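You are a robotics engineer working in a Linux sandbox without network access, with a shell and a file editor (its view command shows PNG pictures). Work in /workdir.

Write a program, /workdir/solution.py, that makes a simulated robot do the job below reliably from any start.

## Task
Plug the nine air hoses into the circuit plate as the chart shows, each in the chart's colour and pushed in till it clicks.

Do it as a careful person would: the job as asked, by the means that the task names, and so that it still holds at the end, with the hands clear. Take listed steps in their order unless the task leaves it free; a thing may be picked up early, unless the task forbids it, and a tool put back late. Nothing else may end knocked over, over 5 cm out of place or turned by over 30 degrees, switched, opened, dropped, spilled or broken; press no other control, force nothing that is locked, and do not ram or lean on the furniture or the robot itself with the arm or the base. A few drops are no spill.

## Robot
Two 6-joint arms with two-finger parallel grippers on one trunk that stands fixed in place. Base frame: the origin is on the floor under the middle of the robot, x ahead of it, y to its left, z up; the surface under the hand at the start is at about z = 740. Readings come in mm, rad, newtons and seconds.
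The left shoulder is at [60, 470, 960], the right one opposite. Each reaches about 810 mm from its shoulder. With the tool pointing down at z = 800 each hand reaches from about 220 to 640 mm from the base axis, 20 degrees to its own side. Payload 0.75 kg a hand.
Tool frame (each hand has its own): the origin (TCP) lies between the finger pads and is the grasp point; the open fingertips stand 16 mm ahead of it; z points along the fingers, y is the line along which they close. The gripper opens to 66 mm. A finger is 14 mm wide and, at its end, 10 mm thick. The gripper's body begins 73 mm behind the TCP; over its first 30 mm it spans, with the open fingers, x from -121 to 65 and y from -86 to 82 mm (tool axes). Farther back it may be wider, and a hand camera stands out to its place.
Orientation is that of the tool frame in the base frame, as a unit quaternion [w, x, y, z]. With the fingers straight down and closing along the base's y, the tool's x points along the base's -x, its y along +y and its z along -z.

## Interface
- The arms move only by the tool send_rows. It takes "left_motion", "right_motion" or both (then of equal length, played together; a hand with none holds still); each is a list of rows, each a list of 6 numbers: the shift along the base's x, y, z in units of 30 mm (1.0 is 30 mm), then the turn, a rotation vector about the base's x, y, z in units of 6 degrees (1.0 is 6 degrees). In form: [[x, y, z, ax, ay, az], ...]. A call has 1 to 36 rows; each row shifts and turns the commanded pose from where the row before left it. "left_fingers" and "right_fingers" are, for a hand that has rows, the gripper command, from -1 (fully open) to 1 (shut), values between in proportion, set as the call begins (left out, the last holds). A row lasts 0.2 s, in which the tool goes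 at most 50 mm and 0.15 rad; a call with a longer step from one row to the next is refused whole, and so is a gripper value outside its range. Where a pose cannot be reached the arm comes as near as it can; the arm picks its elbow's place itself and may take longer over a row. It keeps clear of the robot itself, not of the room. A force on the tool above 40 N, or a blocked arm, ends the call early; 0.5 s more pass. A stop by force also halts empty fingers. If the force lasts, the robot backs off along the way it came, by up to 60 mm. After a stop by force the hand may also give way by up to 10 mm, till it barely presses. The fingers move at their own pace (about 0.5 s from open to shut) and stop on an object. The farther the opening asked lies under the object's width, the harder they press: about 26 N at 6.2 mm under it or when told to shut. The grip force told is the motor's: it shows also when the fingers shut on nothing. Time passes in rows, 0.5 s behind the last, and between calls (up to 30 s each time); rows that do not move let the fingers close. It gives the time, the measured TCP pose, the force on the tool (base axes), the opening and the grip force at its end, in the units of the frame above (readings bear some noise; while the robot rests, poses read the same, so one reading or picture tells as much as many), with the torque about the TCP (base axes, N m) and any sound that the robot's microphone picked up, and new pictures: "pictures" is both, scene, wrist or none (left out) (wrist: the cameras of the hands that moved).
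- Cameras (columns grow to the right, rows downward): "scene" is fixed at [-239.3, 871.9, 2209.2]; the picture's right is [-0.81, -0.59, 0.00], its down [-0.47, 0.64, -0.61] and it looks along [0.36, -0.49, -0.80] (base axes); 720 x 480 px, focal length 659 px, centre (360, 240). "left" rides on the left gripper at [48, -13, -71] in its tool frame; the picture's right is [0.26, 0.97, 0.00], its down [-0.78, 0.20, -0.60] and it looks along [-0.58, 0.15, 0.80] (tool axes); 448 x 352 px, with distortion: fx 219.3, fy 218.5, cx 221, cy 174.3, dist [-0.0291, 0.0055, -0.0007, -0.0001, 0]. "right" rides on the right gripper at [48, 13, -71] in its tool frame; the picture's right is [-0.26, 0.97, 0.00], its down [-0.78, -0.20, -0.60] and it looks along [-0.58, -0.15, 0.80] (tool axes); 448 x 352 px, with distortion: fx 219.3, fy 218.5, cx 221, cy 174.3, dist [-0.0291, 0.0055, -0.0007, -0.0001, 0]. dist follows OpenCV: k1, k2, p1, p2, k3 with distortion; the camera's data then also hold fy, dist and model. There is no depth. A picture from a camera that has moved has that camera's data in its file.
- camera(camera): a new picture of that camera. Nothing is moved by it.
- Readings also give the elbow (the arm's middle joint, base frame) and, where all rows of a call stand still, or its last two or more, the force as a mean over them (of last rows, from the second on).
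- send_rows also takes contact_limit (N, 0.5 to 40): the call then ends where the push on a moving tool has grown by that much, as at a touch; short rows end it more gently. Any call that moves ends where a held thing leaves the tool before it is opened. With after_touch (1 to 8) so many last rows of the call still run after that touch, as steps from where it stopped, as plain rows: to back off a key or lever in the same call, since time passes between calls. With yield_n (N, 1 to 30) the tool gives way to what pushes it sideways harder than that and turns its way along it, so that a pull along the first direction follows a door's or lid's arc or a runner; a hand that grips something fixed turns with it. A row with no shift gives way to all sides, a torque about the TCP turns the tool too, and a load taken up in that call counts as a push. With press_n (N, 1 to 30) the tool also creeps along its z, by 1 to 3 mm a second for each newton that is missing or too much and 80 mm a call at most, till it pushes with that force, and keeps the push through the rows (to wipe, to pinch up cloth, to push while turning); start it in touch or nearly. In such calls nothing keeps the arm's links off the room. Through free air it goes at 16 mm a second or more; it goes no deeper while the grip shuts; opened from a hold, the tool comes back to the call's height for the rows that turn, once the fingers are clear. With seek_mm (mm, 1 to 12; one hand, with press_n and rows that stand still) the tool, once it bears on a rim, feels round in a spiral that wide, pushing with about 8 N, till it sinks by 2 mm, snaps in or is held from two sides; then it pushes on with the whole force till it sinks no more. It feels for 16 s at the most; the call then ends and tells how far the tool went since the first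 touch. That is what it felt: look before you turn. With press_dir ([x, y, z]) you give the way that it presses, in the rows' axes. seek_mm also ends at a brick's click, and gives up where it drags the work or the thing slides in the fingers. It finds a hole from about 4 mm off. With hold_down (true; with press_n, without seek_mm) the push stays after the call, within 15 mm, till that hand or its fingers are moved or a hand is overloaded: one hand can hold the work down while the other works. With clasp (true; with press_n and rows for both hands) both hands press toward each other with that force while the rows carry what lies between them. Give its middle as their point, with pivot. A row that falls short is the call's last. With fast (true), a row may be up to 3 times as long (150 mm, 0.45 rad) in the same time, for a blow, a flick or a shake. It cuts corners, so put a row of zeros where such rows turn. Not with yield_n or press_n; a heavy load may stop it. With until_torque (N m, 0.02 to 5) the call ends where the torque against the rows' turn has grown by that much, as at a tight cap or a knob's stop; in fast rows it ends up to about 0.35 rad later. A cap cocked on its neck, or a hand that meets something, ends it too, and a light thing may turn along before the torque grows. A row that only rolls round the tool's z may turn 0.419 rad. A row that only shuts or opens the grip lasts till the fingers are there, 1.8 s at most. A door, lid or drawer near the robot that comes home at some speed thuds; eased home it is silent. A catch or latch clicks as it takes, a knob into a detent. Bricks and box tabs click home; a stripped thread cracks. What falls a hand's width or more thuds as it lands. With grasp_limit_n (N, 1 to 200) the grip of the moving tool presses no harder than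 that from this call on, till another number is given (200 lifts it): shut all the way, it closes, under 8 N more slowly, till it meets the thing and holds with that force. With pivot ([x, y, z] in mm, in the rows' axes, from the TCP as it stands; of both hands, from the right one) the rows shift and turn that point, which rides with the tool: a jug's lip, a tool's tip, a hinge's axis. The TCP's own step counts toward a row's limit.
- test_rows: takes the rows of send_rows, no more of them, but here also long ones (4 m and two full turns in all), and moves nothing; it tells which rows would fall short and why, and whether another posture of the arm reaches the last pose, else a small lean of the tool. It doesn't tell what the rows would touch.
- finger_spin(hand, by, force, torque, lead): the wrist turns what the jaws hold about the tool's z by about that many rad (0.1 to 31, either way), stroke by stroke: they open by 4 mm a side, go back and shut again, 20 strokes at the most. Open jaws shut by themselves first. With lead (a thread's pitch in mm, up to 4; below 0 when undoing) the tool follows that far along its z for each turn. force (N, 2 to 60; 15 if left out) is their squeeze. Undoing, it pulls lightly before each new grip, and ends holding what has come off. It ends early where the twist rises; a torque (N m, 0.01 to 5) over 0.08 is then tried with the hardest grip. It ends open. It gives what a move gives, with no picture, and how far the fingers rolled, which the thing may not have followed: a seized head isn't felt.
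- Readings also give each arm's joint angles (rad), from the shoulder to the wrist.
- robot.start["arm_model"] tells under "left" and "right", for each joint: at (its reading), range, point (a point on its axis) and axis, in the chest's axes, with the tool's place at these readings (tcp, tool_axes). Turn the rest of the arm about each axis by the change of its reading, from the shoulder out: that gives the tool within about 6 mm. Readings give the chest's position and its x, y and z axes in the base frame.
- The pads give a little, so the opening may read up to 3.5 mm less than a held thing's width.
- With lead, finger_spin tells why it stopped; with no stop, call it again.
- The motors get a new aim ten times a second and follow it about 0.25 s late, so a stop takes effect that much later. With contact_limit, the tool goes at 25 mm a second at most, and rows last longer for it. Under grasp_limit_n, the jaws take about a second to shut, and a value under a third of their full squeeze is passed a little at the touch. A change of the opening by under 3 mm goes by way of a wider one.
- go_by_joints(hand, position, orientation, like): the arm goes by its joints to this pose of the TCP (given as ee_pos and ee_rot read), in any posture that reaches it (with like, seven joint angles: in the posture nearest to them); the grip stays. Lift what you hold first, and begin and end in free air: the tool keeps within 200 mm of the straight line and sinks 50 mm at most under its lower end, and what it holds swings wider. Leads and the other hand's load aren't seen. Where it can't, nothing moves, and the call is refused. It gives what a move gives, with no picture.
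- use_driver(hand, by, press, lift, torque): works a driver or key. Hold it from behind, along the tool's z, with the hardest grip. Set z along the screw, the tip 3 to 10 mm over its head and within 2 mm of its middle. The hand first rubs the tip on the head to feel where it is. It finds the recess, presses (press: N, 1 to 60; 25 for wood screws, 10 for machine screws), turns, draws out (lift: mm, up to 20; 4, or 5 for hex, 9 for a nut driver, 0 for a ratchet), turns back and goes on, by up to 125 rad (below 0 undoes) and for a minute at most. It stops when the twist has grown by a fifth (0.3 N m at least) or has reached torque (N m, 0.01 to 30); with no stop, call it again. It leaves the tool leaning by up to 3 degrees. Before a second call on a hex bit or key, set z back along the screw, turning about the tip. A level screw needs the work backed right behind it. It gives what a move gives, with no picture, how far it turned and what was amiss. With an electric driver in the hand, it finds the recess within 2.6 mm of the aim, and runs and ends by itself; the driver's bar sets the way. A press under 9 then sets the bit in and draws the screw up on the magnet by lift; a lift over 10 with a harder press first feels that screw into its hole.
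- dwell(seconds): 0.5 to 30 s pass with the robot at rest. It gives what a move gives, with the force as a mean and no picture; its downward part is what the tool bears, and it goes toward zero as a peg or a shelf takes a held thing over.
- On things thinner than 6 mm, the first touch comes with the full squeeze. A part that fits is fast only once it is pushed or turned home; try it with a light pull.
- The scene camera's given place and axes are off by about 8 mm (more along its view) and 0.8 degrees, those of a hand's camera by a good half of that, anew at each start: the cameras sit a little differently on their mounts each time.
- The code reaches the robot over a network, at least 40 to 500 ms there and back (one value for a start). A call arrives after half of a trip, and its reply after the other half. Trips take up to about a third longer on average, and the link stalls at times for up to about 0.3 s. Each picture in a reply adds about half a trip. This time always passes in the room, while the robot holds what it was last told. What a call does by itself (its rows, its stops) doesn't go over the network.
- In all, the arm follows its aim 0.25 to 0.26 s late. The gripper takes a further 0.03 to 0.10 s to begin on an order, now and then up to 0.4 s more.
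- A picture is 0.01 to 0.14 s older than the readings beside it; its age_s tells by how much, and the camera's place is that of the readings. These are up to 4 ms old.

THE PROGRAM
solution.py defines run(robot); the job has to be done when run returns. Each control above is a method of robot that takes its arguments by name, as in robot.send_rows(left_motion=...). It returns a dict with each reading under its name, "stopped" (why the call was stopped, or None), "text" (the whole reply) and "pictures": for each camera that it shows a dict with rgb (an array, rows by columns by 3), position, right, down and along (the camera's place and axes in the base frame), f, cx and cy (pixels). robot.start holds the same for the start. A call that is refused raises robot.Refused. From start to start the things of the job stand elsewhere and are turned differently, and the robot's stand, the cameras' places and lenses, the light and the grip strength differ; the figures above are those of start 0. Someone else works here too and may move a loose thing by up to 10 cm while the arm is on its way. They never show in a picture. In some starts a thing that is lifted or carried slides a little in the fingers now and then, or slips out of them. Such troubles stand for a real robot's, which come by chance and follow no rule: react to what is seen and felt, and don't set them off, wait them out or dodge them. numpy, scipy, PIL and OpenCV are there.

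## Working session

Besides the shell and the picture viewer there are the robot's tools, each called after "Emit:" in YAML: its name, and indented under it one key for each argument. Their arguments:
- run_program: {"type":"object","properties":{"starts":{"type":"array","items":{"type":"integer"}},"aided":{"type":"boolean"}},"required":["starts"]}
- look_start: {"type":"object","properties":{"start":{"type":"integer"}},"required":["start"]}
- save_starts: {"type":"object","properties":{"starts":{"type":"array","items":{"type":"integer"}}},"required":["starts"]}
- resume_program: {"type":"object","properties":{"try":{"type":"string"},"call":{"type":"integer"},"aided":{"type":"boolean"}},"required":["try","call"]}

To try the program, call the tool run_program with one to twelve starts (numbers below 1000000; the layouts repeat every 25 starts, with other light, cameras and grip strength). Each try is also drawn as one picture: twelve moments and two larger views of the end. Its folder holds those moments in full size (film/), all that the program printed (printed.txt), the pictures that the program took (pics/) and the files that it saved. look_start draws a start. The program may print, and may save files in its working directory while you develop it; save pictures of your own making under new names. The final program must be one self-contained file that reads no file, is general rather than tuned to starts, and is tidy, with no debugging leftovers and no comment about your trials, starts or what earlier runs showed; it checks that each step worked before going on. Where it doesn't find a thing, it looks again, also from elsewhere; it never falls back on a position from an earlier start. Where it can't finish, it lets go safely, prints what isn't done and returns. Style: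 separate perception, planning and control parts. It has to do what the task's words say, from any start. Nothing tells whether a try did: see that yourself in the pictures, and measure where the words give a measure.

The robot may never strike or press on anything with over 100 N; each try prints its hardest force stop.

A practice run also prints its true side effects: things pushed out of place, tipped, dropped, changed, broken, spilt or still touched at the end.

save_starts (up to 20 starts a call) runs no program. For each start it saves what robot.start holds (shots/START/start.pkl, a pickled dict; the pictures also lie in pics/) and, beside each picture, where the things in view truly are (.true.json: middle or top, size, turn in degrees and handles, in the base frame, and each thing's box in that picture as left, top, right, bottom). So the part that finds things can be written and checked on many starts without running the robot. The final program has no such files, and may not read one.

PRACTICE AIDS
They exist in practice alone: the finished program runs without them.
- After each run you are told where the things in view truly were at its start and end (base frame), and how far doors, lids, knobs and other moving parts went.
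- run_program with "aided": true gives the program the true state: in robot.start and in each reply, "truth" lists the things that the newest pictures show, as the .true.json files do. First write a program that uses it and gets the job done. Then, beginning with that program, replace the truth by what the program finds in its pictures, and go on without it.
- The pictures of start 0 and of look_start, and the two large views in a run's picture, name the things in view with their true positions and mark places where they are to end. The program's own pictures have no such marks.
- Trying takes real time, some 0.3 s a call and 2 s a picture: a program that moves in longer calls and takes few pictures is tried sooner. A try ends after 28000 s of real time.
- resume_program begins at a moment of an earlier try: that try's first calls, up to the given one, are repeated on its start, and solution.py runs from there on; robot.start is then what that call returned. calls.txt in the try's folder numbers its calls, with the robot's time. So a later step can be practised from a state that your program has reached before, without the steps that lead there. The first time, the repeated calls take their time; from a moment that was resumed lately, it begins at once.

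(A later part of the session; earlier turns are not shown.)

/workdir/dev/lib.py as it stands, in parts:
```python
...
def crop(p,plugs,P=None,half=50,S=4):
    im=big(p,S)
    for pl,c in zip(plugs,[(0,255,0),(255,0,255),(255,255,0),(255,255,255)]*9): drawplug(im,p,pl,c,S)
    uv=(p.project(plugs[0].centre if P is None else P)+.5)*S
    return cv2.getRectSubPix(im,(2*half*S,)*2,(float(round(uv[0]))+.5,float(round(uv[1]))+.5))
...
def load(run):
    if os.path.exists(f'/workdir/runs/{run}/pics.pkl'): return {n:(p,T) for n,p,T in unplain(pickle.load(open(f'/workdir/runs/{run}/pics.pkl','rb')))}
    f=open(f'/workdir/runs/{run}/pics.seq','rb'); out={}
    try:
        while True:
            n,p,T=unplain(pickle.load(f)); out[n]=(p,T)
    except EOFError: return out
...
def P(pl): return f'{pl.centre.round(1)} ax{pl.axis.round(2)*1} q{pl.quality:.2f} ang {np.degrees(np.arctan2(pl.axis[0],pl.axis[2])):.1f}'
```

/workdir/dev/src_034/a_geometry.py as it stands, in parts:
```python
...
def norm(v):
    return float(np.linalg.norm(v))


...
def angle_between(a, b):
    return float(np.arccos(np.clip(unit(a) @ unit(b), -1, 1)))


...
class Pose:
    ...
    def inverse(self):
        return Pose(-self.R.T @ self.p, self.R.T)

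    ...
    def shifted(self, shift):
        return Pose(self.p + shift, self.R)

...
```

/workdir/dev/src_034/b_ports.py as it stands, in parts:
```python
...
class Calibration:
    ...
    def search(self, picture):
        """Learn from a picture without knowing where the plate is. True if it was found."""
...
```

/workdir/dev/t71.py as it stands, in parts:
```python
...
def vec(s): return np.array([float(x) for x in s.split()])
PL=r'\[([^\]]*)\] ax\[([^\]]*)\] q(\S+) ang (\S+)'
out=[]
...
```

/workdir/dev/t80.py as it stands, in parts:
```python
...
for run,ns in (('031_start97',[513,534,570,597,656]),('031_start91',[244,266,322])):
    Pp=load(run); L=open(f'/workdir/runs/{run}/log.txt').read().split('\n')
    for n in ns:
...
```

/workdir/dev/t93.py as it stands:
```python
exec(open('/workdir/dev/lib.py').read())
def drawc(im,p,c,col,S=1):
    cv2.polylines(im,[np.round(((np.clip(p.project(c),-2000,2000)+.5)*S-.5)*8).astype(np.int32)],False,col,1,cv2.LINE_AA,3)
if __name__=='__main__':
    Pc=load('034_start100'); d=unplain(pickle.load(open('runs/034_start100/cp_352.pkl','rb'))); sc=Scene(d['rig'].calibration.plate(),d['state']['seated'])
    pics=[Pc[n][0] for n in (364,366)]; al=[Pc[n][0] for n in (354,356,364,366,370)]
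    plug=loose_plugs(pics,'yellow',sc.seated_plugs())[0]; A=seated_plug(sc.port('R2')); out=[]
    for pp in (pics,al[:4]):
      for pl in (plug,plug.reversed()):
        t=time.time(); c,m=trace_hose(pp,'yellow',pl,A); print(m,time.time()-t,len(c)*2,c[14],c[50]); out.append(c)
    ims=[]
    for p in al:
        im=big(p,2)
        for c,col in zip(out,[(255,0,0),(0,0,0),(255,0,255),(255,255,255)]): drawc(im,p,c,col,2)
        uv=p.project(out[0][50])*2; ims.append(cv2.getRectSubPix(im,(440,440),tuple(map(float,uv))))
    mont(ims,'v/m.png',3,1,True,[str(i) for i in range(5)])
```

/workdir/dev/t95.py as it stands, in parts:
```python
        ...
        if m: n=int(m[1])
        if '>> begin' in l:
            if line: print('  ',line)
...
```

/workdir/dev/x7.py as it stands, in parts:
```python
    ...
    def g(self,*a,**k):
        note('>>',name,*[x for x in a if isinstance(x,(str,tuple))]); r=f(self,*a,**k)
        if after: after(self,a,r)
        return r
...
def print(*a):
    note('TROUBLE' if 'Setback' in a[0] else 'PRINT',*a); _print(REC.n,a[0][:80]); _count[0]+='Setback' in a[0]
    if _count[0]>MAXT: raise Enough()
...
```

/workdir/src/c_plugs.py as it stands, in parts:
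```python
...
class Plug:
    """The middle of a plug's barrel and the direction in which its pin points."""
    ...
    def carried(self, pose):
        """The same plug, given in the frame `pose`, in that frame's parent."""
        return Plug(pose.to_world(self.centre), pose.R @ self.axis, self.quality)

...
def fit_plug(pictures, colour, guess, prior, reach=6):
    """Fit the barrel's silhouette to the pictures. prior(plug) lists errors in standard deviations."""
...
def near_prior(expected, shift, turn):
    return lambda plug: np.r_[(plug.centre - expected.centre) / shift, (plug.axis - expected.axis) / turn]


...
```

```bash
cd /workdir; cat src/e_control.py
```

```text
# =============================================================================
# Control: moving the arms and taking pictures
# =============================================================================

ROW_UNITS = np.array([30.0] * 3 + [np.radians(6.0)] * 3)
ROWS_PER_CALL = 36


def finger_command(opening):
    return float(np.clip(1 - 2 * opening / FULL_OPENING, -1, 1))


def fell_short(reply):
    return any('out of reach' in key for key in reply)


class Play:
    """Predicts where the soft joints of an arm come to rest, relative to their command."""

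    def __init__(self, hand):
        self.hand = hand
        self.learnt = np.zeros((2, 6))      # for falling and for rising joints

    def lag(self, q, direction):
        """Reading minus command; `direction` runs from -1 (falling) to 1 (rising) for each joint."""
        elbow, wrist, tool = arm_frames(self.hand, q)
        outward = unit(np.r_[(wrist - SHOULDER[self.hand])[:2], 0])
        lever = 0.6 * wrist + 0.4 * tool.p
        sag = np.array([0, 3.7e-5 * (lever - SHOULDER[self.hand]) @ outward,
                        2.7e-5 * (lever - elbow) @ outward, 0, 0, 0])
        friction = np.array([0.003, 0.004, 0.004, 0.003, 0.003, 0.002]) + 0.55 * np.abs(sag)
        rising = (direction + 1) / 2
        return sag - direction * friction + (1 - rising) * self.learnt[0] + rising * self.learnt[1]

    def observe(self, q, direction, lag):
        surprise = np.clip(lag - self.lag(q, direction), -0.01, 0.01)
        self.learnt += 0.35 * surprise * np.array([direction <= -1, direction >= 1])


class Rig:
    """The robot, moved and read in true poses."""

    def __init__(self, robot):
        self.robot = robot
        self.readings = dict(robot.start)
        self.calibration = Calibration()
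        self.play = {hand: Play(hand) for hand in HANDS}
        self.command = {hand: self.read_pose(hand) for hand in HANDS}
        self.adrift = set(HANDS)        # hands whose commanded pose is only estimated
        self.openings = {hand: FULL_OPENING for hand in HANDS}
        self.sounds = ''

    # ---- readings ----

    def take_in(self, reply):
        self.readings.update(reply)
        self.sounds += ' ' + str(reply.get('heard', ''))
        return reply

    def heard(self, sound):
        """Whether a sound has been heard since this was last asked."""
        before, self.sounds = self.sounds, self.sounds.replace(sound, '')
        return before != self.sounds

    def joints(self, hand):
        return joint_angles(self.readings, hand)

    def posture(self, hand):
        return self.joints(hand) + self.calibration.joint_errors(hand)

    def read_pose(self, hand):
        return Pose(self.readings[hand + '_ee_pos'], from_quaternion(self.readings[hand + '_ee_rot']))

    def pose(self, hand):
        return self.calibration.correction(hand, self.joints(hand)) @ self.read_pose(hand)

    def width(self, hand):
        return float(self.readings[hand + '_width'])

    def force(self, hand):
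        return np.array(self.readings[hand + '_ft_force'], float)

    def look(self, hand):
        data = self.take_in(self.robot.camera(camera=hand))['pictures'][hand]
        picture = Picture(hand, data, self.joints(hand))
        picture.pose = self.calibration.camera_pose(picture)
        return picture

    # ---- motion ----

    def send(self, commands, openings=None):
        """Play equally long lists of commanded poses, one list for each hand that takes part."""
        chains = {hand: [self.command[hand]] for hand in commands}
        for poses in zip(*commands.values()):
            steps = [chain[-1].step_to(pose) for chain, pose in zip(chains.values(), poses)]
            parts = 1 + int(max(max(norm(step[:3]) / 48, norm(step[3:]) / 0.145) for step in steps))
            for chain, step in zip(chains.values(), steps):
                chain += [chain[-1].moved(step * (k + 1) / parts) for k in range(parts)]
        fingers = {hand + '_fingers': finger_command(opening) for hand, opening in (openings or {}).items()}
        self.openings.update(openings or {})
        while True:
            rows = {hand + '_motion': [(a.step_to(b) / ROW_UNITS).tolist() for a, b in zip(chain[:ROWS_PER_CALL], chain[1:])]
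                    for hand, chain in chains.items()}
            reply = self.take_in(self.robot.send_rows(pictures='none', **rows, **fingers))
            chains = {hand: chain[ROWS_PER_CALL:] or chain[-1:] for hand, chain in chains.items()}
            self.command.update({hand: chain[0] for hand, chain in chains.items()})
            if reply['stopped'] or fell_short(reply):
                self.command.update({hand: self.command_for(hand, self.joints(hand), np.zeros(6)) for hand in chains})
                self.adrift.update(chains)
                return reply
            if max(map(len, chains.values())) == 1:
                return reply

    def command_for(self, hand, q, direction):
        """The pose to command for the joints, arriving in `direction`, to come to rest at the readings q."""
        return forward(hand, q - self.play[hand].lag(q, direction))

    def go_by_joints(self, hand, posture):
        """Go to a true posture by an absolute command, after which the commanded pose is known."""
        q = posture - self.calibration.joint_errors(hand)
        pose = self.command_for(hand, q, np.clip((q - self.joints(hand)) / 0.004, -1, 1))
        try:
            reply = self.take_in(self.robot.go_by_joints(
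                hand=hand, position=pose.p.tolist(), orientation=to_quaternion(pose.R), like=np.insert(q, 2, 0).tolist()))
        except self.robot.Refused:
            return False
        if reply['stopped']:
            self.command[hand] = self.command_for(hand, self.joints(hand), np.zeros(6))
            self.adrift.add(hand)
        else:
            self.command[hand] = pose
            self.adrift.discard(hand)
        return not reply['stopped']

    def fingers(self, hand, opening):
        self.send({hand: [self.command[hand]] * 3}, {hand: opening})

    def wait(self, seconds):
        self.take_in(self.robot.dwell(seconds=seconds))

    def progress(self, paths):
        """The share of their paths that the hands have come."""
        poses, scale = {hand: self.pose(hand) for hand in paths}, [1] * 3 + [100] * 3
        return min(np.linspace(0, 1, 51), key=lambda share: sum(
            norm(poses[hand].step_to(forward(hand, along(path, share))) * scale) for hand, path in paths.items()))

    def follow(self, paths, speed, openings=None):
        """Move along paths, each a list of true postures, at up to `speed` mm/s. Returns what went wrong, or None.

        Where rows fall short, mostly at a straight wrist, the arms go on by their joints for a stretch.
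        """
        for _ in range(4):
            reply = self.stream(paths, speed, openings)
            if reply['stopped'] or not fell_short(reply):
                return reply['stopped']
            shares = np.minimum(self.progress(paths) + np.arange(0.04, 0.3, 0.02), 1)
            bent = [share for share in shares if all(abs(along(path, share)[4]) > 0.2 for path in paths.values())]
            paths = stretches(paths, (bent or shares[-1:])[0], 1)
            if not all(self.go_by_joints(hand, path[0]) for hand, path in paths.items()):
                break
        return 'the way is out of reach'

    def stream(self, paths, speed, openings):
        """Send paths as rows that start and stop gently and allow for the joints' play."""
        grid = np.linspace(0, 1, 41)
        effort = np.zeros(len(grid) - 1)
        for hand, path in paths.items():
            qs = np.array([along(path, s) for s in grid])
            poses = [forward(hand, q) for q in qs]
            steps = np.array([a.step_to(b) for a, b in zip(poses, poses[1:])])
            effort = np.max([effort, np.linalg.norm(steps[:, :3], axis=1) / (0.2 * speed),
                             np.linalg.norm(steps[:, 3:], axis=1) / 0.11,
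                             np.abs(np.diff(qs, axis=0)).max(1) / 0.2], axis=0)
        done = np.r_[0, np.cumsum(effort + 1e-6)]
        pace = np.minimum(1, np.minimum(*(np.arange(1, int(done[-1]) + 5)[::d] for d in (1, -1))) / 4)
        marks = np.interp(np.cumsum(pace) / pace.sum() * done[-1], done, grid)
        commands, directions = {}, {}
        for hand, path in paths.items():
            errors = self.calibration.joint_errors(hand)
            qs = np.array([along(path, s) for s in np.r_[0, marks]]) - errors
            direction, commands[hand] = np.zeros(6), []
            slack = self.command_for(hand, qs[0], direction).step_to(self.command[hand])
            for before, q, share in zip(qs, qs[1:], np.linspace(1, 0, len(qs))[1:]):
                direction = np.clip(direction + (q - before) / 0.004, -1, 1)
                commands[hand].append(self.command_for(hand, q, direction).moved(slack * share ** 4))
            directions[hand] = direction
        reply = self.send(commands, openings)
        for hand in set(paths) - self.adrift:
            self.play[hand].observe(self.joints(hand), directions[hand], self.joints(hand) - self.commanded_joints(hand))
        return reply

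    def joint_step(self, hand, step):
        """The joints' changes for a small step of the tool (shift and turn), and the direction of each."""
        weights = np.array([1.0] * 3 + [90.0] * 3)
        J = arm_jacobian(hand, self.joints(hand)) * weights[:, None]
        ease = np.diag([10.0, 10.0, 10.0, 25.0, 15.0, 15.0]) ** 2
        change = np.linalg.solve(J.T @ J + ease, J.T @ (step * weights))
        moving = np.abs(change) * np.linalg.norm(J, axis=0) > 0.35
        return change * moving, np.sign(change) * moving

    def nudge(self, hand, step):
        """Make a small step, allowing for the joints' play."""
        q, play = self.joints(hand), self.play[hand]
        change, direction = self.joint_step(hand, step)
        commanded = self.commanded_joints(hand)
        slack = np.clip((q - commanded - play.lag(q, direction)) * direction, 0, None)
        commanded += change + 0.85 * direction * slack
        stride = self.command[hand].step_to(forward(hand, commanded))
        rows = 2 + int(max(norm(stride[:3]) / 8, norm(stride[3:]) / 0.06))
        reply = self.send({hand: [self.command[hand].moved(stride * (k + 1) / rows) for k in range(rows)]})
        if hand not in self.adrift:
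            moved = (self.joints(hand) - q) * direction > 0.0015
            play.observe(q, direction * moved, self.joints(hand) - commanded)
        return reply

    def exert(self, hand, shift, forces):
        """Command a small shift and, on top of it, what the soft joints need to exert one force after the other."""
        q = self.joints(hand)
        change, direction = self.joint_step(hand, np.r_[shift, 0, 0, 0])
        unloaded = q + change - self.play[hand].lag(q, direction)
        poses = [self.command[hand]]
        for force in forces:
            stride = poses[-1].step_to(forward(hand, unloaded + deflection(hand, q, force)))
            rows = 2 + int(max(norm(stride[:3]) / 8, norm(stride[3:]) / 0.06))
            poses += [poses[-1].moved(stride * (k + 1) / rows) for k in range(rows)]
        return self.send({hand: poses[1:]})

    def commanded_joints(self, hand):
        q = self.joints(hand)
        J = arm_jacobian(hand, q) * np.array([1.0] * 3 + [200.0] * 3)[:, None]
        for _ in range(3):
            gap = forward(hand, q).step_to(self.command[hand]) * ([1.0] * 3 + [200.0] * 3)
            q = q + np.linalg.solve(J.T @ J + 25 * np.eye(6), J.T @ gap)
        return q

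    def settle(self, hand, goal, tolerance=1.0, tries=5):
        """Nudge the tool till it is within `tolerance` mm of `goal`; returns the distance left."""
        for _ in range(tries):
            step = self.pose(hand).step_to(goal)
            if norm(step[:3]) < tolerance and norm(step[3:]) < 0.03:
                break
            if self.nudge(hand, step)['stopped'] or -self.force(hand) @ unit(step[:3]) > 22:
                break
        return norm(goal.p - self.pose(hand).p)
```

```bash
cd /workdir; python3 dev/t95.py 035; grep -n -E "# (retrieve|cost|expected|hanging|TROUBLE|>> hand_over)" runs/035_start137/log.txt | cut -c1-230 | grep -v "^.*\[\[" | awk -F: '$1>1000' | head -70
```

```text
035_start120
   @24 red A2 C1 okC1 DROP [71:Lbarrel] okA2
   @95 red B2 C2 okC2 DROP [158:Rbarrel] 255:the_plug_does_not_clic ho ho 284:miss ho ho 314:miss ho ho okB2
   @362 red V2 B1 okB1 DROP [428:Rbarrel] okV2
   @456 red V4 A1 okA1 DROP [507:Rneck] ho 523:unseen ho 532:FORCE ho 542:FORCE ho okV4
   @587 yellow R2 V12 okV12 DROP [657:Lneck] ho okR2
   @701 blue P3 R1 okR1 DROP [767:Rneck] 774:miss [799:Rneck] ho ho ho okP3
   @883 blue P2 V1 okV1 DROP [931:Rneck] ho okP2
   @969 yellow S2 V14 okV14 DROP [1038:Rneck] ho okS2
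   @1074 blue P1 S1 okP1 DROP [1124:Lneck] ho okS1
035_start121
   @24 red A2 C1 okC1 DROP [70:Rneck] ho okA2
   @117 red B2 C2 okC2 DROP [181:Lneck] ho okB2
   @224 red V2 B1 okB1 DROP [289:Lneck] ho okV2
   @326 red V4 A1 okA1 DROP [380:Rneck] ho 393:FORCE ho 403:reach ho 419:a_move_has_failed:_sto ho 432:unseen ho 454:a_move_has_failed:_sto ho 467:reach ho 481:FORCE ho 500:reach ho 519:miss ho 534:a_move_has_failed:_sto ho 543:POP 560:miss ho 578:unseen
   @591 red A2 C1 [626:Lneck] 633:miss [677:Lneck] 684:miss [703:Lneck] 710:miss [738:Lneck] 745:miss [788:Lneck] 800:FORCE 807:FORCE 908:the_plug_does_not_clic 915:reach okA2
   @958 red A2 C1 NOWAY
   @1390 yellow R2 V12 1418:miss 1432:unseen 1445:unseen okV12 DROP [1503:Rbarrel] okR2
   @1553 blue P3 R1 okP3 DROP NOWAY
   @2029 blue P2 V1 okV1 DROP NOWAY
   @2508 yellow S2 V14 okS2 DROP [2589:Lneck] 2598:miss NOWAY
035_start134
   @24 red A2 C1 okC1 DROP [91:Rneck] ho 111:unseen ho 125:reach ho 151:miss ho okA2
   @185 red B2 C2 okC2 DROP [264:Lneck] 272:POP ho okB2
   @309 red A2 C1 [334:Lbarrel] 343:miss [374:Lneck] okA2
   @410 red V2 B1 okB1 DROP [484:Lneck] ho okV2
   @527 red V4 A1 okV4 DROP [592:Lneck] ho okA1
   @629 yellow R2 V12 okR2 DROP [687:Lneck] ho 705:unseen ho 717:unseen ho 737:reach ho 755:reach ho 773:a_move_has_failed:_sto ho 793:reach ho 814:unseen 820:FORCE ho 822:FORCE ho 841:reach 846:FORCE ho 850:reach ho 866:unseen ho 884:miss 888:FORCE
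   @891 blue P3 R1 okR1 DROP [970:Lneck] ho 994:reach ho okP3
   @1027 blue P2 V1 okV1 DROP [1087:Rbarrel] ho 1109:miss ho 1128:miss ho 1145:miss ho 1162:miss ho 1181:miss ho 1198:miss ho 1218:miss ho ho okP2
   @1271 yellow S2 V14 okV14 DROP [1338:Lbarrel] okS2
   @1363 blue P1 S1 okP1 DROP [1435:Lbarrel] 1440:FORCE [1475:Lneck] 1482:miss [1517:Lneck] ho ho 1552:miss ho okS1
   @1584 yellow R2 V12 NOWAY
   @2016 yellow R2 V12
035_start137
   @24 red A2 C1 okC1 DROP [95:Rneck] 103:miss [113:Rneck] ho 137:a_move_has_failed:_sto ho 165:miss ho 176:POP 177:FORCE ho 194:unseen ho 206:unseen ho 218:unseen ho 230:unseen ho okA2 okC1
   @290 red B2 C2 okC2 DROP [353:Lneck] ho okB2
   @390 red V2 B1 okB1 DROP [457:Rbarrel] okV2
   @483 red V4 A1 516:unseen 544:miss 570:miss okA1 DROP NOWAY [683:Rneck] ho 706:unseen ho 718:unseen ho 733:FORCE ho 744:reach ho 757:unseen ho 773:POP 774:reach ho 787:reach ho 801:reach
   @821 yellow R2 V12 849:miss okR2 DROP [898:Rneck] ho 916:unseen ho 928:unseen ho 940:unseen ho 949:reach ho 968:unseen ho 985:unseen ho ho 1014:POP 1019:FORCE ho 1036:unseen ho 1056:lost ho okR2 okV12
   @1123 blue P3 R1 okP3 DROP NOWAYx4 [1355:Rbarrel] 1362:miss [1401:Rbarrel] 1406:FORCE NOWAY [1482:Rbarrel] 1489:miss NOWAY
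   @1639 blue P2 V1 okV1 DROP NOWAYx8 [1996:Rneck] 2004:miss NOWAY [2080:Rneck] 2089:miss NOWAY
   @2130 yellow S2 V14 okS2 DROP [2206:Rneck] ho okV14
   @2243 blue P1 S1 okP1 DROP [2309:Rneck] 2318:miss [2348:Rneck] ho 2368:miss ho 2379:reach ho 2391:reach ho 2402:reach ho ho okS1
   @2451 red V4 A1 [2466:Lneck] 2473:miss [2513:Lneck] 2520:miss
1054:   # TROUBLE Setback: no way found to take the loose red hose
1113:   # retrieve [434.8 -65.8 755.8] ax[ 0.25 -0.55 -0.8 ] q0.00 ang 162.7 right [40.5  0.  33.4] ax[0.81 0.   0.59] q0.00 ang 54.0 [ 1.05  0.7   1.69 -1.43  0.52  1.12]
1126:   # expected [40.9  3.1 31.7] ax[0.81 0.   0.59] q0.00 ang 54.1 got [49.4 -2.9 39.9] ax[0.82 0.01 0.57] q0.00 ang 55.1
1129:   # >> hand_over
1133:   # hanging [381.1  64.1 849.6] ax[ 0.55 -0.56 -0.62] q0.67 ang 138.8
1136:   # hanging [384.8  49.5 847. ] ax[-0.8   0.26 -0.54] q0.79 ang -124.1
1140:   # hanging [384.4  46.9 840.8] ax[ 0.13 -0.02 -0.99] q0.67 ang 172.3
1143:   # hanging None
1146:   # hanging None
1149:   # hanging None
1151:   # TROUBLE Setback: the hanging plug is not in view
1158:   # >> hand_over
1162:   # hanging None
1165:   # hanging None
1168:   # hanging None
1170:   # TROUBLE Setback: the hanging plug is not in view
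1179:   # >> hand_over
1183:   # hanging None
1186:   # hanging None
1189:   # hanging [381.8  18.4 851.4] ax[-0.14 -0.96 -0.24] q0.58 ang -149.7
1192:   # TROUBLE Setback: a move has failed: stopped in row 12 (left hand): the force on the tool passed its limit at 55 N (the readings are from after the stop); the commanded pose is now the measured one
1201:   # >> hand_over
1205:   # hanging [390.4   4.9 835.9] ax[ 0.72  0.42 -0.54] q0.85 ang 126.9
1208:   # TROUBLE Setback: a move has failed: the way is out of reach
1216:   # >> hand_over
1220:   # hanging None
1223:   # hanging None
1226:   # hanging None
1228:   # TROUBLE Setback: the hanging plug is not in view
1235:   # >> hand_over
1239:   # hanging [395.7  86.4 839.6] ax[ 0.5  -0.64 -0.58] q0.65 ang 139.3
1242:   # hanging [395.   85.4 841.9] ax[-0.56  0.66 -0.51] q0.60 ang -132.4
1245:   # hanging [412.2  64.9 831. ] ax[ 0.33 -0.1  -0.94] q0.62 ang 160.8
1249:   # hanging [390.2  65.8 844.1] ax[-0.28  0.89 -0.35] q0.54 ang -142.0
1253:   # TROUBLE Setback: a move has failed: the way is out of reach
1273:   # >> hand_over
1277:   # hanging [372.9  48.2 840.6] ax[ 0.87  0.   -0.49] q0.71 ang 119.1
1280:   # TROUBLE Setback: a move has failed: the way is out of reach
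1288:   # >> hand_over
1292:   # hanging None
1295:   # hanging None
1298:   # hanging [378.8   1.9 853. ] ax[ 0.76 -0.14 -0.64] q0.52 ang 130.2
1301:   # TROUBLE Setback: a move has failed: the way is out of reach
1358:   # expected [ 0.5 -0.1 13.7] ax[0.81 0.01 0.59] q1.00 ang 54.0 got [ 0.3 -0.2 13.5] ax[ 0.83 -0.    0.55] q0.79 ang 56.5
1363:   # >> hand_over
1367:   # hanging [383.3   3.7 981.2] ax[-0.06  0.19 -0.98] q0.94 ang -176.7
1370:   # hanging [382.    9.2 980. ] ax[ 0.01 -0.01 -1.  ] q0.92 ang 179.6
1373:   # hanging [383.    6.3 979.9] ax[ 0.12 -0.3  -0.94] q0.92 ang 172.5
1381:   # TROUBLE Setback: the fingers have missed the plug
1389:   # >> hand_over
1393:   # hanging [339.4  41.2 965.6] ax[ 0.03 -0.01 -1.  ] q0.90 ang 178.3
1396:   # hanging [338.3  30.2 968.6] ax[ 0.02  0.01 -1.  ] q0.96 ang 178.6
1399:   # hanging [338.2  29.6 968. ] ax[ 0.03 -0.01 -1.  ] q0.98 ang 178.5
1408:   # expected [ 2.4 -2.  10.1] ax[ 0.81 -0.01  0.59] q0.98 ang 54.0 got [ 2.5  0.9 10.3] ax[0.81 0.02 0.58] q0.75 ang 54.4
1468:   # retrieve [342.4 -98.4 760.4] ax[-0.08  0.14 -0.99] q0.00 ang -175.2 right [40.5  0.  33.4] ax[0.81 0.   0.59] q0.00 ang 54.0 [ 0.91  0.46  2.32  0.03 -0.63  0.17]
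1483:   # expected [40.4 -0.6 32.8] ax[0.81 0.   0.59] q0.00 ang 54.0 got [39.7 -1.4 33.4] ax[ 0.81 -0.    0.59] q0.00 ang 53.9
1486:   # >> hand_over
1490:   # hanging None
1493:   # hanging None
1496:   # hanging None
1498:   # TROUBLE Setback: the hanging plug is not in view
1505:   # >> hand_over
1509:   # hanging None
1512:   # hanging None
1515:   # hanging None
1517:   # TROUBLE Setback: the hanging plug is not in view
1524:   # >> hand_over
1528:   # hanging None
1531:   # hanging None
1534:   # hanging None
```

```bash
cd /workdir; cat > dev/t96.py <<'E'
exec(open('/workdir/dev/lib.py').read())
import re
def nums(s): return np.array([float(x) for x in re.findall(r'-?\d+\.?\d*',s)])
def pl(s):
    m=re.search(r'\[([^\]]*)\] ax\[([^\]]*)\]',s); return Plug(nums(m[1]),nums(m[2]))
ims=[]
for run in sys.argv[1:]:
    pics=load(run); L=open(f'runs/{run}/log.txt').read().split('\n'); n=0; cands=[]; st=None
    for l in L:
        m=re.match(r'(\d+) ',l)
        if m: n=int(m[1])
        if '>> begin' in l: colour=l.split()[3]
        if '>> retrieve' in l: cands=[]; st=None
        if '# cost' in l: cands.append(pl(l))
        if '# retrieve' in l and l.count('q0.00')==2:
            t=pl(l); hand='left' if ' left ' in l else 'right'
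            real=min(cands,key=lambda c:norm(c.centre-t.centre)); st=dict(real=real,t=t,hand=hand)
        if '# look' in l and st: 
            T=pics[n][1][st['hand']]; st['T']=T.shifted(8*T.R[:,2])
        if '# hanging' in l and st and 'T' in st:
            p,T=pics[n]; g=st['real'].carried(st['T'].inverse()); gt=st['t'].carried(st['T'].inverse())
            pred=g.carried(T[st['hand']]); old=gt.carried(T[st['hand']])
            f=fit_plug([p],colour,pred,near_prior(pred,10,0.3),10)
            print(run,n,'grip',P(g),'| pred',P(pred),'| fit',(f.centre-pred.centre).round(),round(np.degrees(angle_between(f.axis,pred.axis))),round(f.quality,2),'|',l.split('hanging')[1][:50])
            im=crop(p,[pred,old],old.centre,70,2); cv2.putText(im,f'{run[-3:]} {n}',(3,14),0,.5,(255,255,255)); ims.append(im); st=None
cv2.imwrite('v/m.png',np.vstack([np.hstack((ims+[0*ims[0]]*6)[i:i+6]) for i in range(0,len(ims),6)]))
E
export OMP_NUM_THREADS=1; python3 dev/t96.py 035_start120 035_start121 035_start134 035_start137
```

```text
035_start120 518 grip [ 25.9 -23.6  38.2] ax[ 0.24 -0.77  0.59] q0.00 ang 22.0 | pred [448.1 -29.8 851.2] ax[ 0.76 -0.37 -0.53] q0.00 ang 125.1 | fit [-10.  37.   7.] 30 0.6 |  None
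035_start120 668 grip [ 22.9 -28.9  15.4] ax[ 0.32 -0.93  0.18] q0.00 ang 60.3 | pred [ 322.5 -209.6  864.1] ax[-0.72 -0.6  -0.35] q0.00 ang -116.2 | fit [ 9.  2. -3.] 23 0.15 |  [ 348.  -188.1  852.1] ax[ 0.24 -0.04 -0.97] q0.9
035_start120 810 grip [33.4  9.1 41.9] ax[0.55 0.36 0.75] q0.00 ang 36.4 | pred [ 395.8 -196.7  883.8] ax[-0.12  0.44 -0.89] q0.00 ang -172.6 | fit [12. -7. -2.] 51 0.88 |  [ 409.5 -207.2  880.2] ax[ 0.54 -0.01 -0.84] q0.9
035_start120 942 grip [37.3 26.4 31.4] ax[0.5  0.74 0.44] q0.00 ang 48.7 | pred [295.  -96.9 867.4] ax[-0.25  0.71 -0.65] q0.00 ang -158.8 | fit [19.  8.  3.] 18 0.27 |  [ 312.6 -124.2  862.5] ax[ 0.27 -0.35 -0.9 ] q0.9
035_start120 1051 grip [ 42.3 -12.9  35.7] ax[ 0.65 -0.29  0.7 ] q0.00 ang 43.0 | pred [375.1 -20.8 846.6] ax[ 0.53 -0.06 -0.85] q0.00 ang 147.9 | fit [-11.  -1.  -7.] 22 0.35 |  [358.9 -29.9 841.4] ax[ 0.02 -0.44 -0.9 ] q0.90 a
035_start120 1135 grip [10.3 39.2 31.3] ax[-0.15  0.9   0.4 ] q0.00 ang -20.2 | pred [325.4 -18.7 908.2] ax[ 0.82 -0.56 -0.12] q0.00 ang 98.0 | fit [0. 0. 0.] 0 0.0 |  [303.8 -12.7 888.4] ax[-0.   -0.51 -0.86] q0.96 a
035_start121 81 grip [ 15.4 -14.8  47.3] ax[-0.1  -0.44  0.89] q0.00 ang -6.5 | pred [478.1 103.  846.5] ax[ 0.88  0.16 -0.45] q0.00 ang 117.1 | fit [-2. -6. -7.] 25 0.98 |  [475.8  98.8 839.7] ax[ 0.69 -0.16 -0.7 ] q0.94 a
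035_start121 194 grip [43.6 -9.5 31.2] ax[ 0.81 -0.22  0.55] q0.00 ang 55.9 | pred [443.3 -20.9 837.5] ax[-0.16 -0.15 -0.98] q0.00 ang -170.6 | fit [  3.  56. -16.] 20 0.38 |  [455.8 -10.2 830. ] ax[ 0.06 -0.06 -1.  ] q0.98 a
035_start121 300 grip [37.  -3.4 30.7] ax[ 0.8  -0.15  0.58] q0.00 ang 53.7 | pred [397.7 -95.2 841.6] ax[-0.14 -0.05 -0.99] q0.00 ang -172.1 | fit [ 9. -3.  0.] 15 1.0 |  [406.6 -97.6 841.7] ax[ 0.11 -0.17 -0.98] q1.00 a
035_start121 391 grip [ 31.8 -16.   38.9] ax[ 0.21 -0.7   0.68] q0.00 ang 17.3 | pred [393.2  24.8 841.6] ax[ 0.78 -0.26 -0.57] q0.00 ang 126.3 | fit [ 2. -7. -3.] 21 0.79 |  [388.1  28.3 840.9] ax[ 0.93 -0.24 -0.29] q0.56 a
035_start121 819 grip [35.1  1.6 31. ] ax[ 0.86 -0.13  0.5 ] q0.00 ang 59.7 | pred [464.7 132.  843.3] ax[-0.16  0.01 -0.99] q0.00 ang -170.7 | fit [-7. -4. -3.] 3 0.42 |  [458.1 133.  830.7] ax[-0.13  0.04 -0.99] q0.92 a
035_start134 102 grip [16.3 -3.6 51. ] ax[-0.06 -0.13  0.99] q0.00 ang -3.3 | pred [520.7 121.3 846.8] ax[ 0.72  0.43 -0.54] q0.00 ang 126.6 | fit [-2. -7. -2.] 10 0.88 |  [518.9 112.6 844.1] ax[ 0.66  0.23 -0.72] q0.96 a
035_start134 278 grip [ 41.3 -20.2   4.8] ax[ 0.51 -0.78 -0.37] q0.00 ang 125.7 | pred [494.3   9.9 839.5] ax[-0.89 -0.32 -0.33] q0.00 ang -110.3 | fit [ 16. -10.  -4.] 50 0.19 |  [513.3  30.6 829. ] ax[-0.01 -0.12 -0.99] q1.00 a
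035_start134 385 grip [ 38.5 -25.3  29.8] ax[ 0.66 -0.6   0.44] q0.00 ang 56.2 | pred [475.2  99.8 843.8] ax[-0.58 -0.17 -0.8 ] q0.00 ang -144.1 | fit [0. 0. 0.] 0 0.0 |  [506.2 104.7 836.8] ax[ 0.18 -0.18 -0.97] q1.00 a
035_start134 495 grip [ 29.4 -31.4  25.7] ax[ 0.37 -0.91  0.19] q0.00 ang 63.3 | pred [ 420.8 -148.7  851.6] ax[-0.64 -0.65 -0.41] q0.00 ang -122.8 | fit [0. 0. 0.] 0 0.0 |  [ 445.1 -123.9  841.4] ax[ 0.2  -0.13 -0.97] q0.9
035_start134 605 grip [ 50.  -14.4   3.1] ax[ 0.84 -0.45 -0.31] q0.00 ang 110.2 | pred [354.5 -35.8 843.6] ax[-0.7   0.21 -0.69] q0.00 ang -134.7 | fit [18. 14. -4.] 48 1.0 |  [373.2 -20.9 839.1] ax[-0.02 -0.14 -0.99] q1.00 a
035_start134 700 grip [ 4.1 19.9 40.4] ax[-0.53  0.62  0.58] q0.00 ang -42.4 | pred [ 406.9 -196.9  865.1] ax[ 1.   -0.02  0.09] q0.00 ang 85.1 | fit [ -8. -15.   1.] 38 0.94 |  None
035_start134 985 grip [20.5  0.4 55.2] ax[ 0.36 -0.12  0.93] q0.00 ang 21.3 | pred [ 395.8 -169.4  877.1] ax[-0.21 -0.48 -0.85] q0.00 ang -165.9 | fit [ 1. -0.  7.] 11 1.0 |  [ 397.9 -168.9  884. ] ax[ 0.09 -0.55 -0.83] q1.0
035_start134 1528 grip [45.5 26.   6.2] ax[0.76 0.63 0.14] q0.00 ang 79.5 | pred [275.  -63.5 884.6] ax[ 0.58  0.26 -0.77] q0.00 ang 143.1 | fit [-1.  1. -5.] 19 0.9 |  [273.9 -61.1 879.1] ax[ 0.43  0.44 -0.79] q0.90 a
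035_start137 124 grip [10.6  6.8 52. ] ax[-0.13  0.17  0.98] q0.00 ang -7.6 | pred [475.7  70.1 853.8] ax[-0.31  0.82 -0.48] q0.00 ang -147.0 | fit [ 30. -13.  -9.] 19 0.92 |  [508.7  57.2 843.3] ax[ 0.57  0.51 -0.65] q0.92 a
035_start137 366 grip [46.7  4.  28.1] ax[0.93 0.18 0.33] q0.00 ang 70.3 | pred [445.2   2.8 840.5] ax[-0.1   0.32 -0.94] q0.00 ang -174.0 | fit [  1.  73. -24.] 23 0.81 |  [462.1   2.  828.7] ax[ 0.01  0.29 -0.96] q0.92 a
035_start137 694 grip [15.3  0.5 35.9] ax[-0.76  0.33  0.56] q0.00 ang -53.3 | pred [388.6  47.8 865.2] ax[0.48 0.83 0.29] q0.00 ang 59.2 | fit [-2. 11.  6.] 23 0.35 |  [381.1  64.1 849.6] ax[ 0.55 -0.56 -0.62] q0.67 a
035_start137 911 grip [ 20.2 -21.3   8.3] ax[-0.05 -0.81 -0.58] q0.00 ang -174.9 | pred [ 329.7 -215.   872.5] ax[ 0.18 -0.91  0.37] q0.00 ang 26.6 | fit [10. -9. -6.] 27 0.38 |  None
035_start137 2217 grip [48.8 13.2  8.5] ax[0.88 0.31 0.36] q0.00 ang 67.7 | pred [252.   72.3 839.1] ax[-0.17  0.41 -0.89] q0.00 ang -169.0 | fit [0. 0. 0.] 0 0.0 |  [270.1  64.7 836.2] ax[ 0.27 -0.19 -0.94] q0.90 a
035_start137 2360 grip [41.7 -7.8  8.3] ax[ 0.96 -0.25  0.08] q0.00 ang 85.1 | pred [203.1  12.1 890.2] ax[-0.1  -0.33 -0.94] q0.00 ang -173.7 | fit [0. 0. 0.] 0 0.0 |  [234.9  24.2 887.6] ax[ 0.06 -0.7  -0.71] q0.92 a
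```

View /workdir/v/m.png

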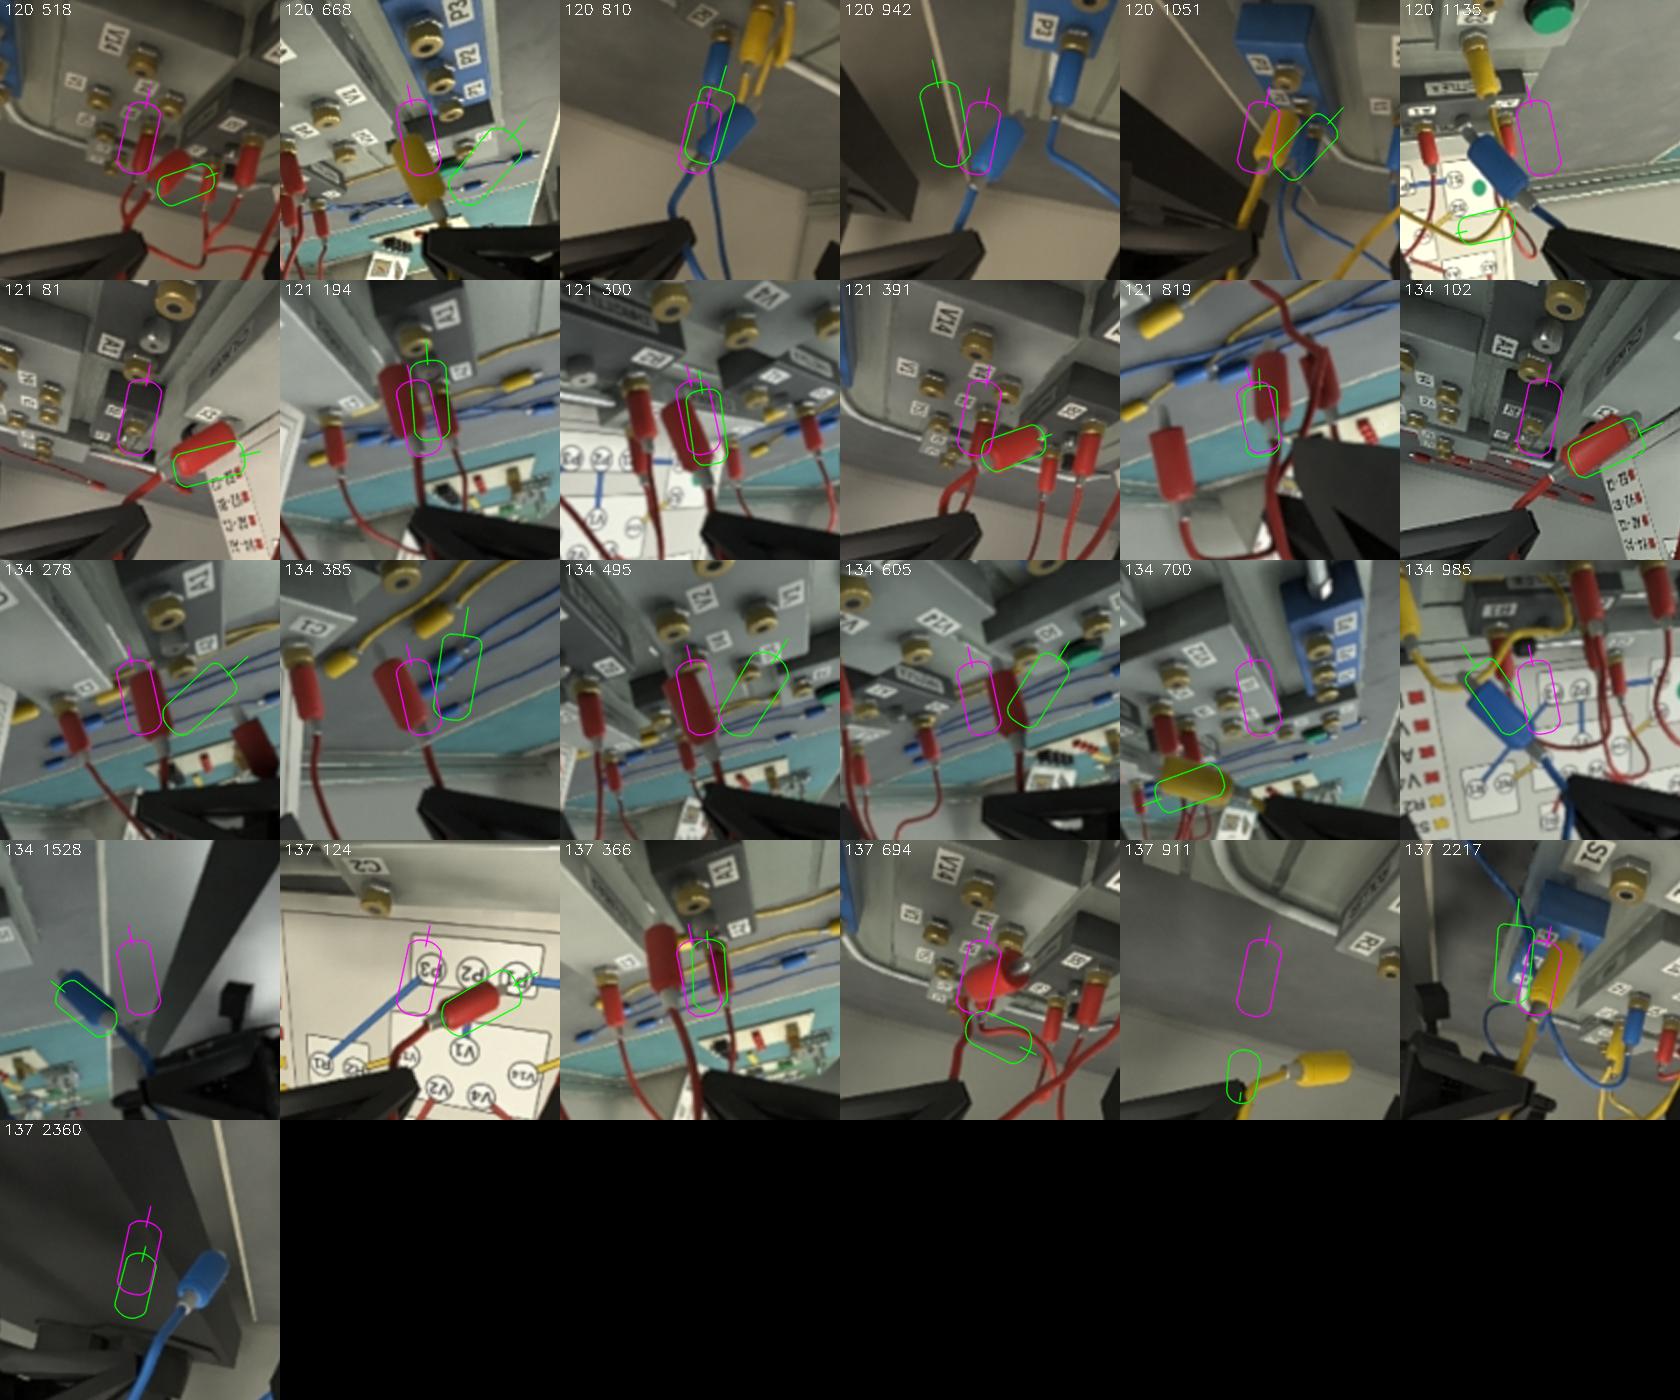

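```bash
cd /workdir; cat > dev/t97.py <<'E'
import re,sys
for run in sys.argv[1:]:
    L=open(f'runs/{run}/log.txt').read().split('\n'); n=0; buf=[]; shown=set()
    for l in L:
        m=re.match(r'(\d+) ',l)
        if m: n=int(m[1])
        if '>> begin' in l: hose=l.split('begin ')[1]
        if '>> retrieve' in l: buf=[]; n0=n
        if '# loose' in l or '# cost' in l: buf.append(f'{n} '+l.strip()[:100])
        if 'no way found to take' in l and hose not in shown:
            shown.add(hose); print(run,n0,n,hose); print('\n'.join('    '+b for b in buf[:9]))
E
python3 dev/t97.py 035_start121 035_start134 035_start137; cat dev/t94.py
```

```text
035_start121 958 993 red ('A2', 'C1')
    963 # loose [434.  193.  749.2] ax[-0.63  0.09 -0.77] q0.96 ang -140.6 False True
    973 # loose [434.4 193.5 745.5] ax[-1.   -0.05 -0.  ] q0.94 ang -90.2 False True
    978 # loose [426.9 150.4 746.9] ax[ 0.69  0.54 -0.48] q0.72 ang 124.9 False True
    978 # loose [435.1 193.7 739.2] ax[-0.97 -0.09 -0.22] q0.93 ang -102.6 False True
    983 # loose [434.4 193.2 748.8] ax[-0.94 -0.15  0.32] q0.94 ang -71.1 True True
    993 # loose [435.  193.6 746.2] ax[-0.96 -0.24  0.15] q0.75 ang -81.0 True True
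035_start121 1597 1632 blue ('P3', 'R1')
    1632 # loose [ 394.4 -313.9  747. ] ax[ 0.49 -0.61 -0.62] q0.94 ang 141.7 False True
035_start121 2076 2111 blue ('P2', 'V1')
    2086 # loose [ 695.8 -159.8  925.4] ax[ 0.94 -0.19 -0.28] q0.93 ang 106.9 True True
    2086 # loose [ 682.6 -160.4  902. ] ax[ 0.89 -0.2  -0.4 ] q0.97 ang 114.0 True True
    2101 # loose [ 177.5 -150.   741.2] ax[-0.55 -0.69 -0.46] q0.78 ang -129.8 False True
    2111 # loose [ 393.7 -313.9  748.2] ax[ 0.44 -0.65 -0.62] q0.95 ang 144.5 False True
035_start121 2603 2638 yellow ('S2', 'V14')
    2608 # loose [367.9 -51.7 784.3] ax[-0.96 -0.28 -0.01] q0.84 ang -90.7 True False
    2608 # cost 364.94 merit 0.73 [367.9 -51.7 784.3] ax[-0.96 -0.28 -0.01] q0.84 ang -90.7 False [[389. -45.
    2633 # loose [367.8 -52.5 786.4] ax[-0.88 -0.22  0.42] q1.00 ang -64.7 True False
    2633 # cost 308.4 merit 0.37 [367.8 -52.5 786.4] ax[-0.88 -0.22  0.42] q1.00 ang -64.7 False [[387. -48. 
    2638 # loose [367.9 -52.3 787.3] ax[-0.87 -0.19  0.44] q0.93 ang -63.0 True False
    2638 # cost 301.38 merit 0.52 [367.9 -52.3 787.3] ax[-0.87 -0.19  0.44] q0.93 ang -63.0 True [[387. -48. 
035_start134 1584 1619 yellow ('R2', 'V12')
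    1589 # loose [ 704.5 -169.6  861.8] ax[ 0.8   0.18 -0.57] q0.89 ang 125.7 True True
    1589 # loose [ 478.  -136.2  765.6] ax[ 0.38 -0.84 -0.38] q0.85 ang 135.2 False False
    1589 # cost 640.62 merit 0.76 [ 478.  -136.2  765.6] ax[ 0.38 -0.84 -0.38] q0.85 ang 135.2 False [[ 470. 
    1594 # loose [ 718.6 -168.9  883.9] ax[ 0.85  0.18 -0.5 ] q0.94 ang 120.3 True True
    1594 # loose [ 705.3 -169.7  860.8] ax[ 0.8   0.18 -0.57] q0.92 ang 125.5 True True
    1599 # loose [ 479.6 -138.2  763.6] ax[ 0.14 -0.97  0.21] q0.72 ang 34.6 False False
    1599 # cost 951.37 merit 0.6 [ 479.6 -138.2  763.6] ax[ 0.14 -0.97  0.21] q0.72 ang 34.6 False [[ 476. -1
    1599 # loose [ 706.7 -170.6  860.6] ax[ 0.85 -0.14 -0.51] q1.00 ang 120.8 True True
    1599 # loose [ 719.1 -169.8  884.2] ax[ 0.88 -0.14 -0.45] q0.95 ang 116.8 True True
035_start137 612 647 red ('V4', 'A1')
    642 # loose [430.9 -36.8 767.8] ax[ 0.18  0.93 -0.32] q0.80 ang 151.1 True False
    642 # cost 417.61 merit 0.41 [430.9 -36.8 767.8] ax[-0.18 -0.93  0.32] q0.80 ang -28.9 True [[435. -16. 
    647 # loose [ 620.8 -140.7  792.9] ax[ 0.77 -0.06 -0.63] q0.93 ang 129.5 True True
    647 # loose [ 647.4 -141.3  838.9] ax[ 0.87 -0.06 -0.49] q0.95 ang 119.3 True True
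    647 # loose [ 607.5 -140.3  770. ] ax[ 0.69 -0.06 -0.73] q0.96 ang 136.6 False False
035_start137 1176 1211 blue ('P3', 'R1')
    1186 # loose [ 324.7 -294.7  748.7] ax[ 0.99 -0.14  0.07] q0.90 ang 85.7 False True
    1206 # loose [ 324.9 -294.4  752.2] ax[ 0.91 -0.22 -0.36] q1.00 ang 111.8 False True
    1211 # loose [ 324.3 -294.4  750.1] ax[ 0.88 -0.04  0.48] q1.00 ang 61.3 True True
035_start137 1683 1718 blue ('P2', 'V1')
    1693 # loose [ 699.8 -142.9  930.8] ax[ 0.95 -0.14 -0.27] q0.92 ang 106.0 True True
    1693 # loose [ 686.3 -142.5  907.8] ax[ 0.91 -0.15 -0.38] q0.90 ang 112.7 True True
    1708 # loose [198.9  26.2 751.2] ax[-0.33  0.87  0.36] q0.96 ang -43.1 False True
    1713 # loose [ 325.7 -288.9  752.9] ax[ 0.82 -0.31 -0.48] q0.88 ang 120.6 False True
    1718 # loose [ 326.1 -288.7  751.6] ax[ 0.92 -0.26 -0.28] q0.84 ang 106.9 False True
exec(open('/workdir/dev/t93.py').read().split("if __name__")[0])
Pc=load('034_start100'); d=unplain(pickle.load(open('runs/034_start100/cp_352.pkl','rb'))); sc=Scene(d['rig'].calibration.plate(),d['state']['seated']).in_detail()
pics=[Pc[n][0] for n in (364,366)]
plug=loose_plugs(pics,'yellow',sc.seated_plugs())[0]; A=seated_plug(sc.port('R2'))
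plug,hose,m=with_hose(pics,'yellow',plug,A); t=time.time()
c,(tg,h,g,q)=plan_retrieval(sc,plug,hose,reaching_costs(sc,'V12')); T=forward(h,q); print(c,m,P(tg),h,P(g),T.p,T.R[:,2],time.time()-t)
print(neck_place(pics,'yellow',plug,NECK), trace_neck(pics,'yellow',plug)[::4], hose[:20:4])
```

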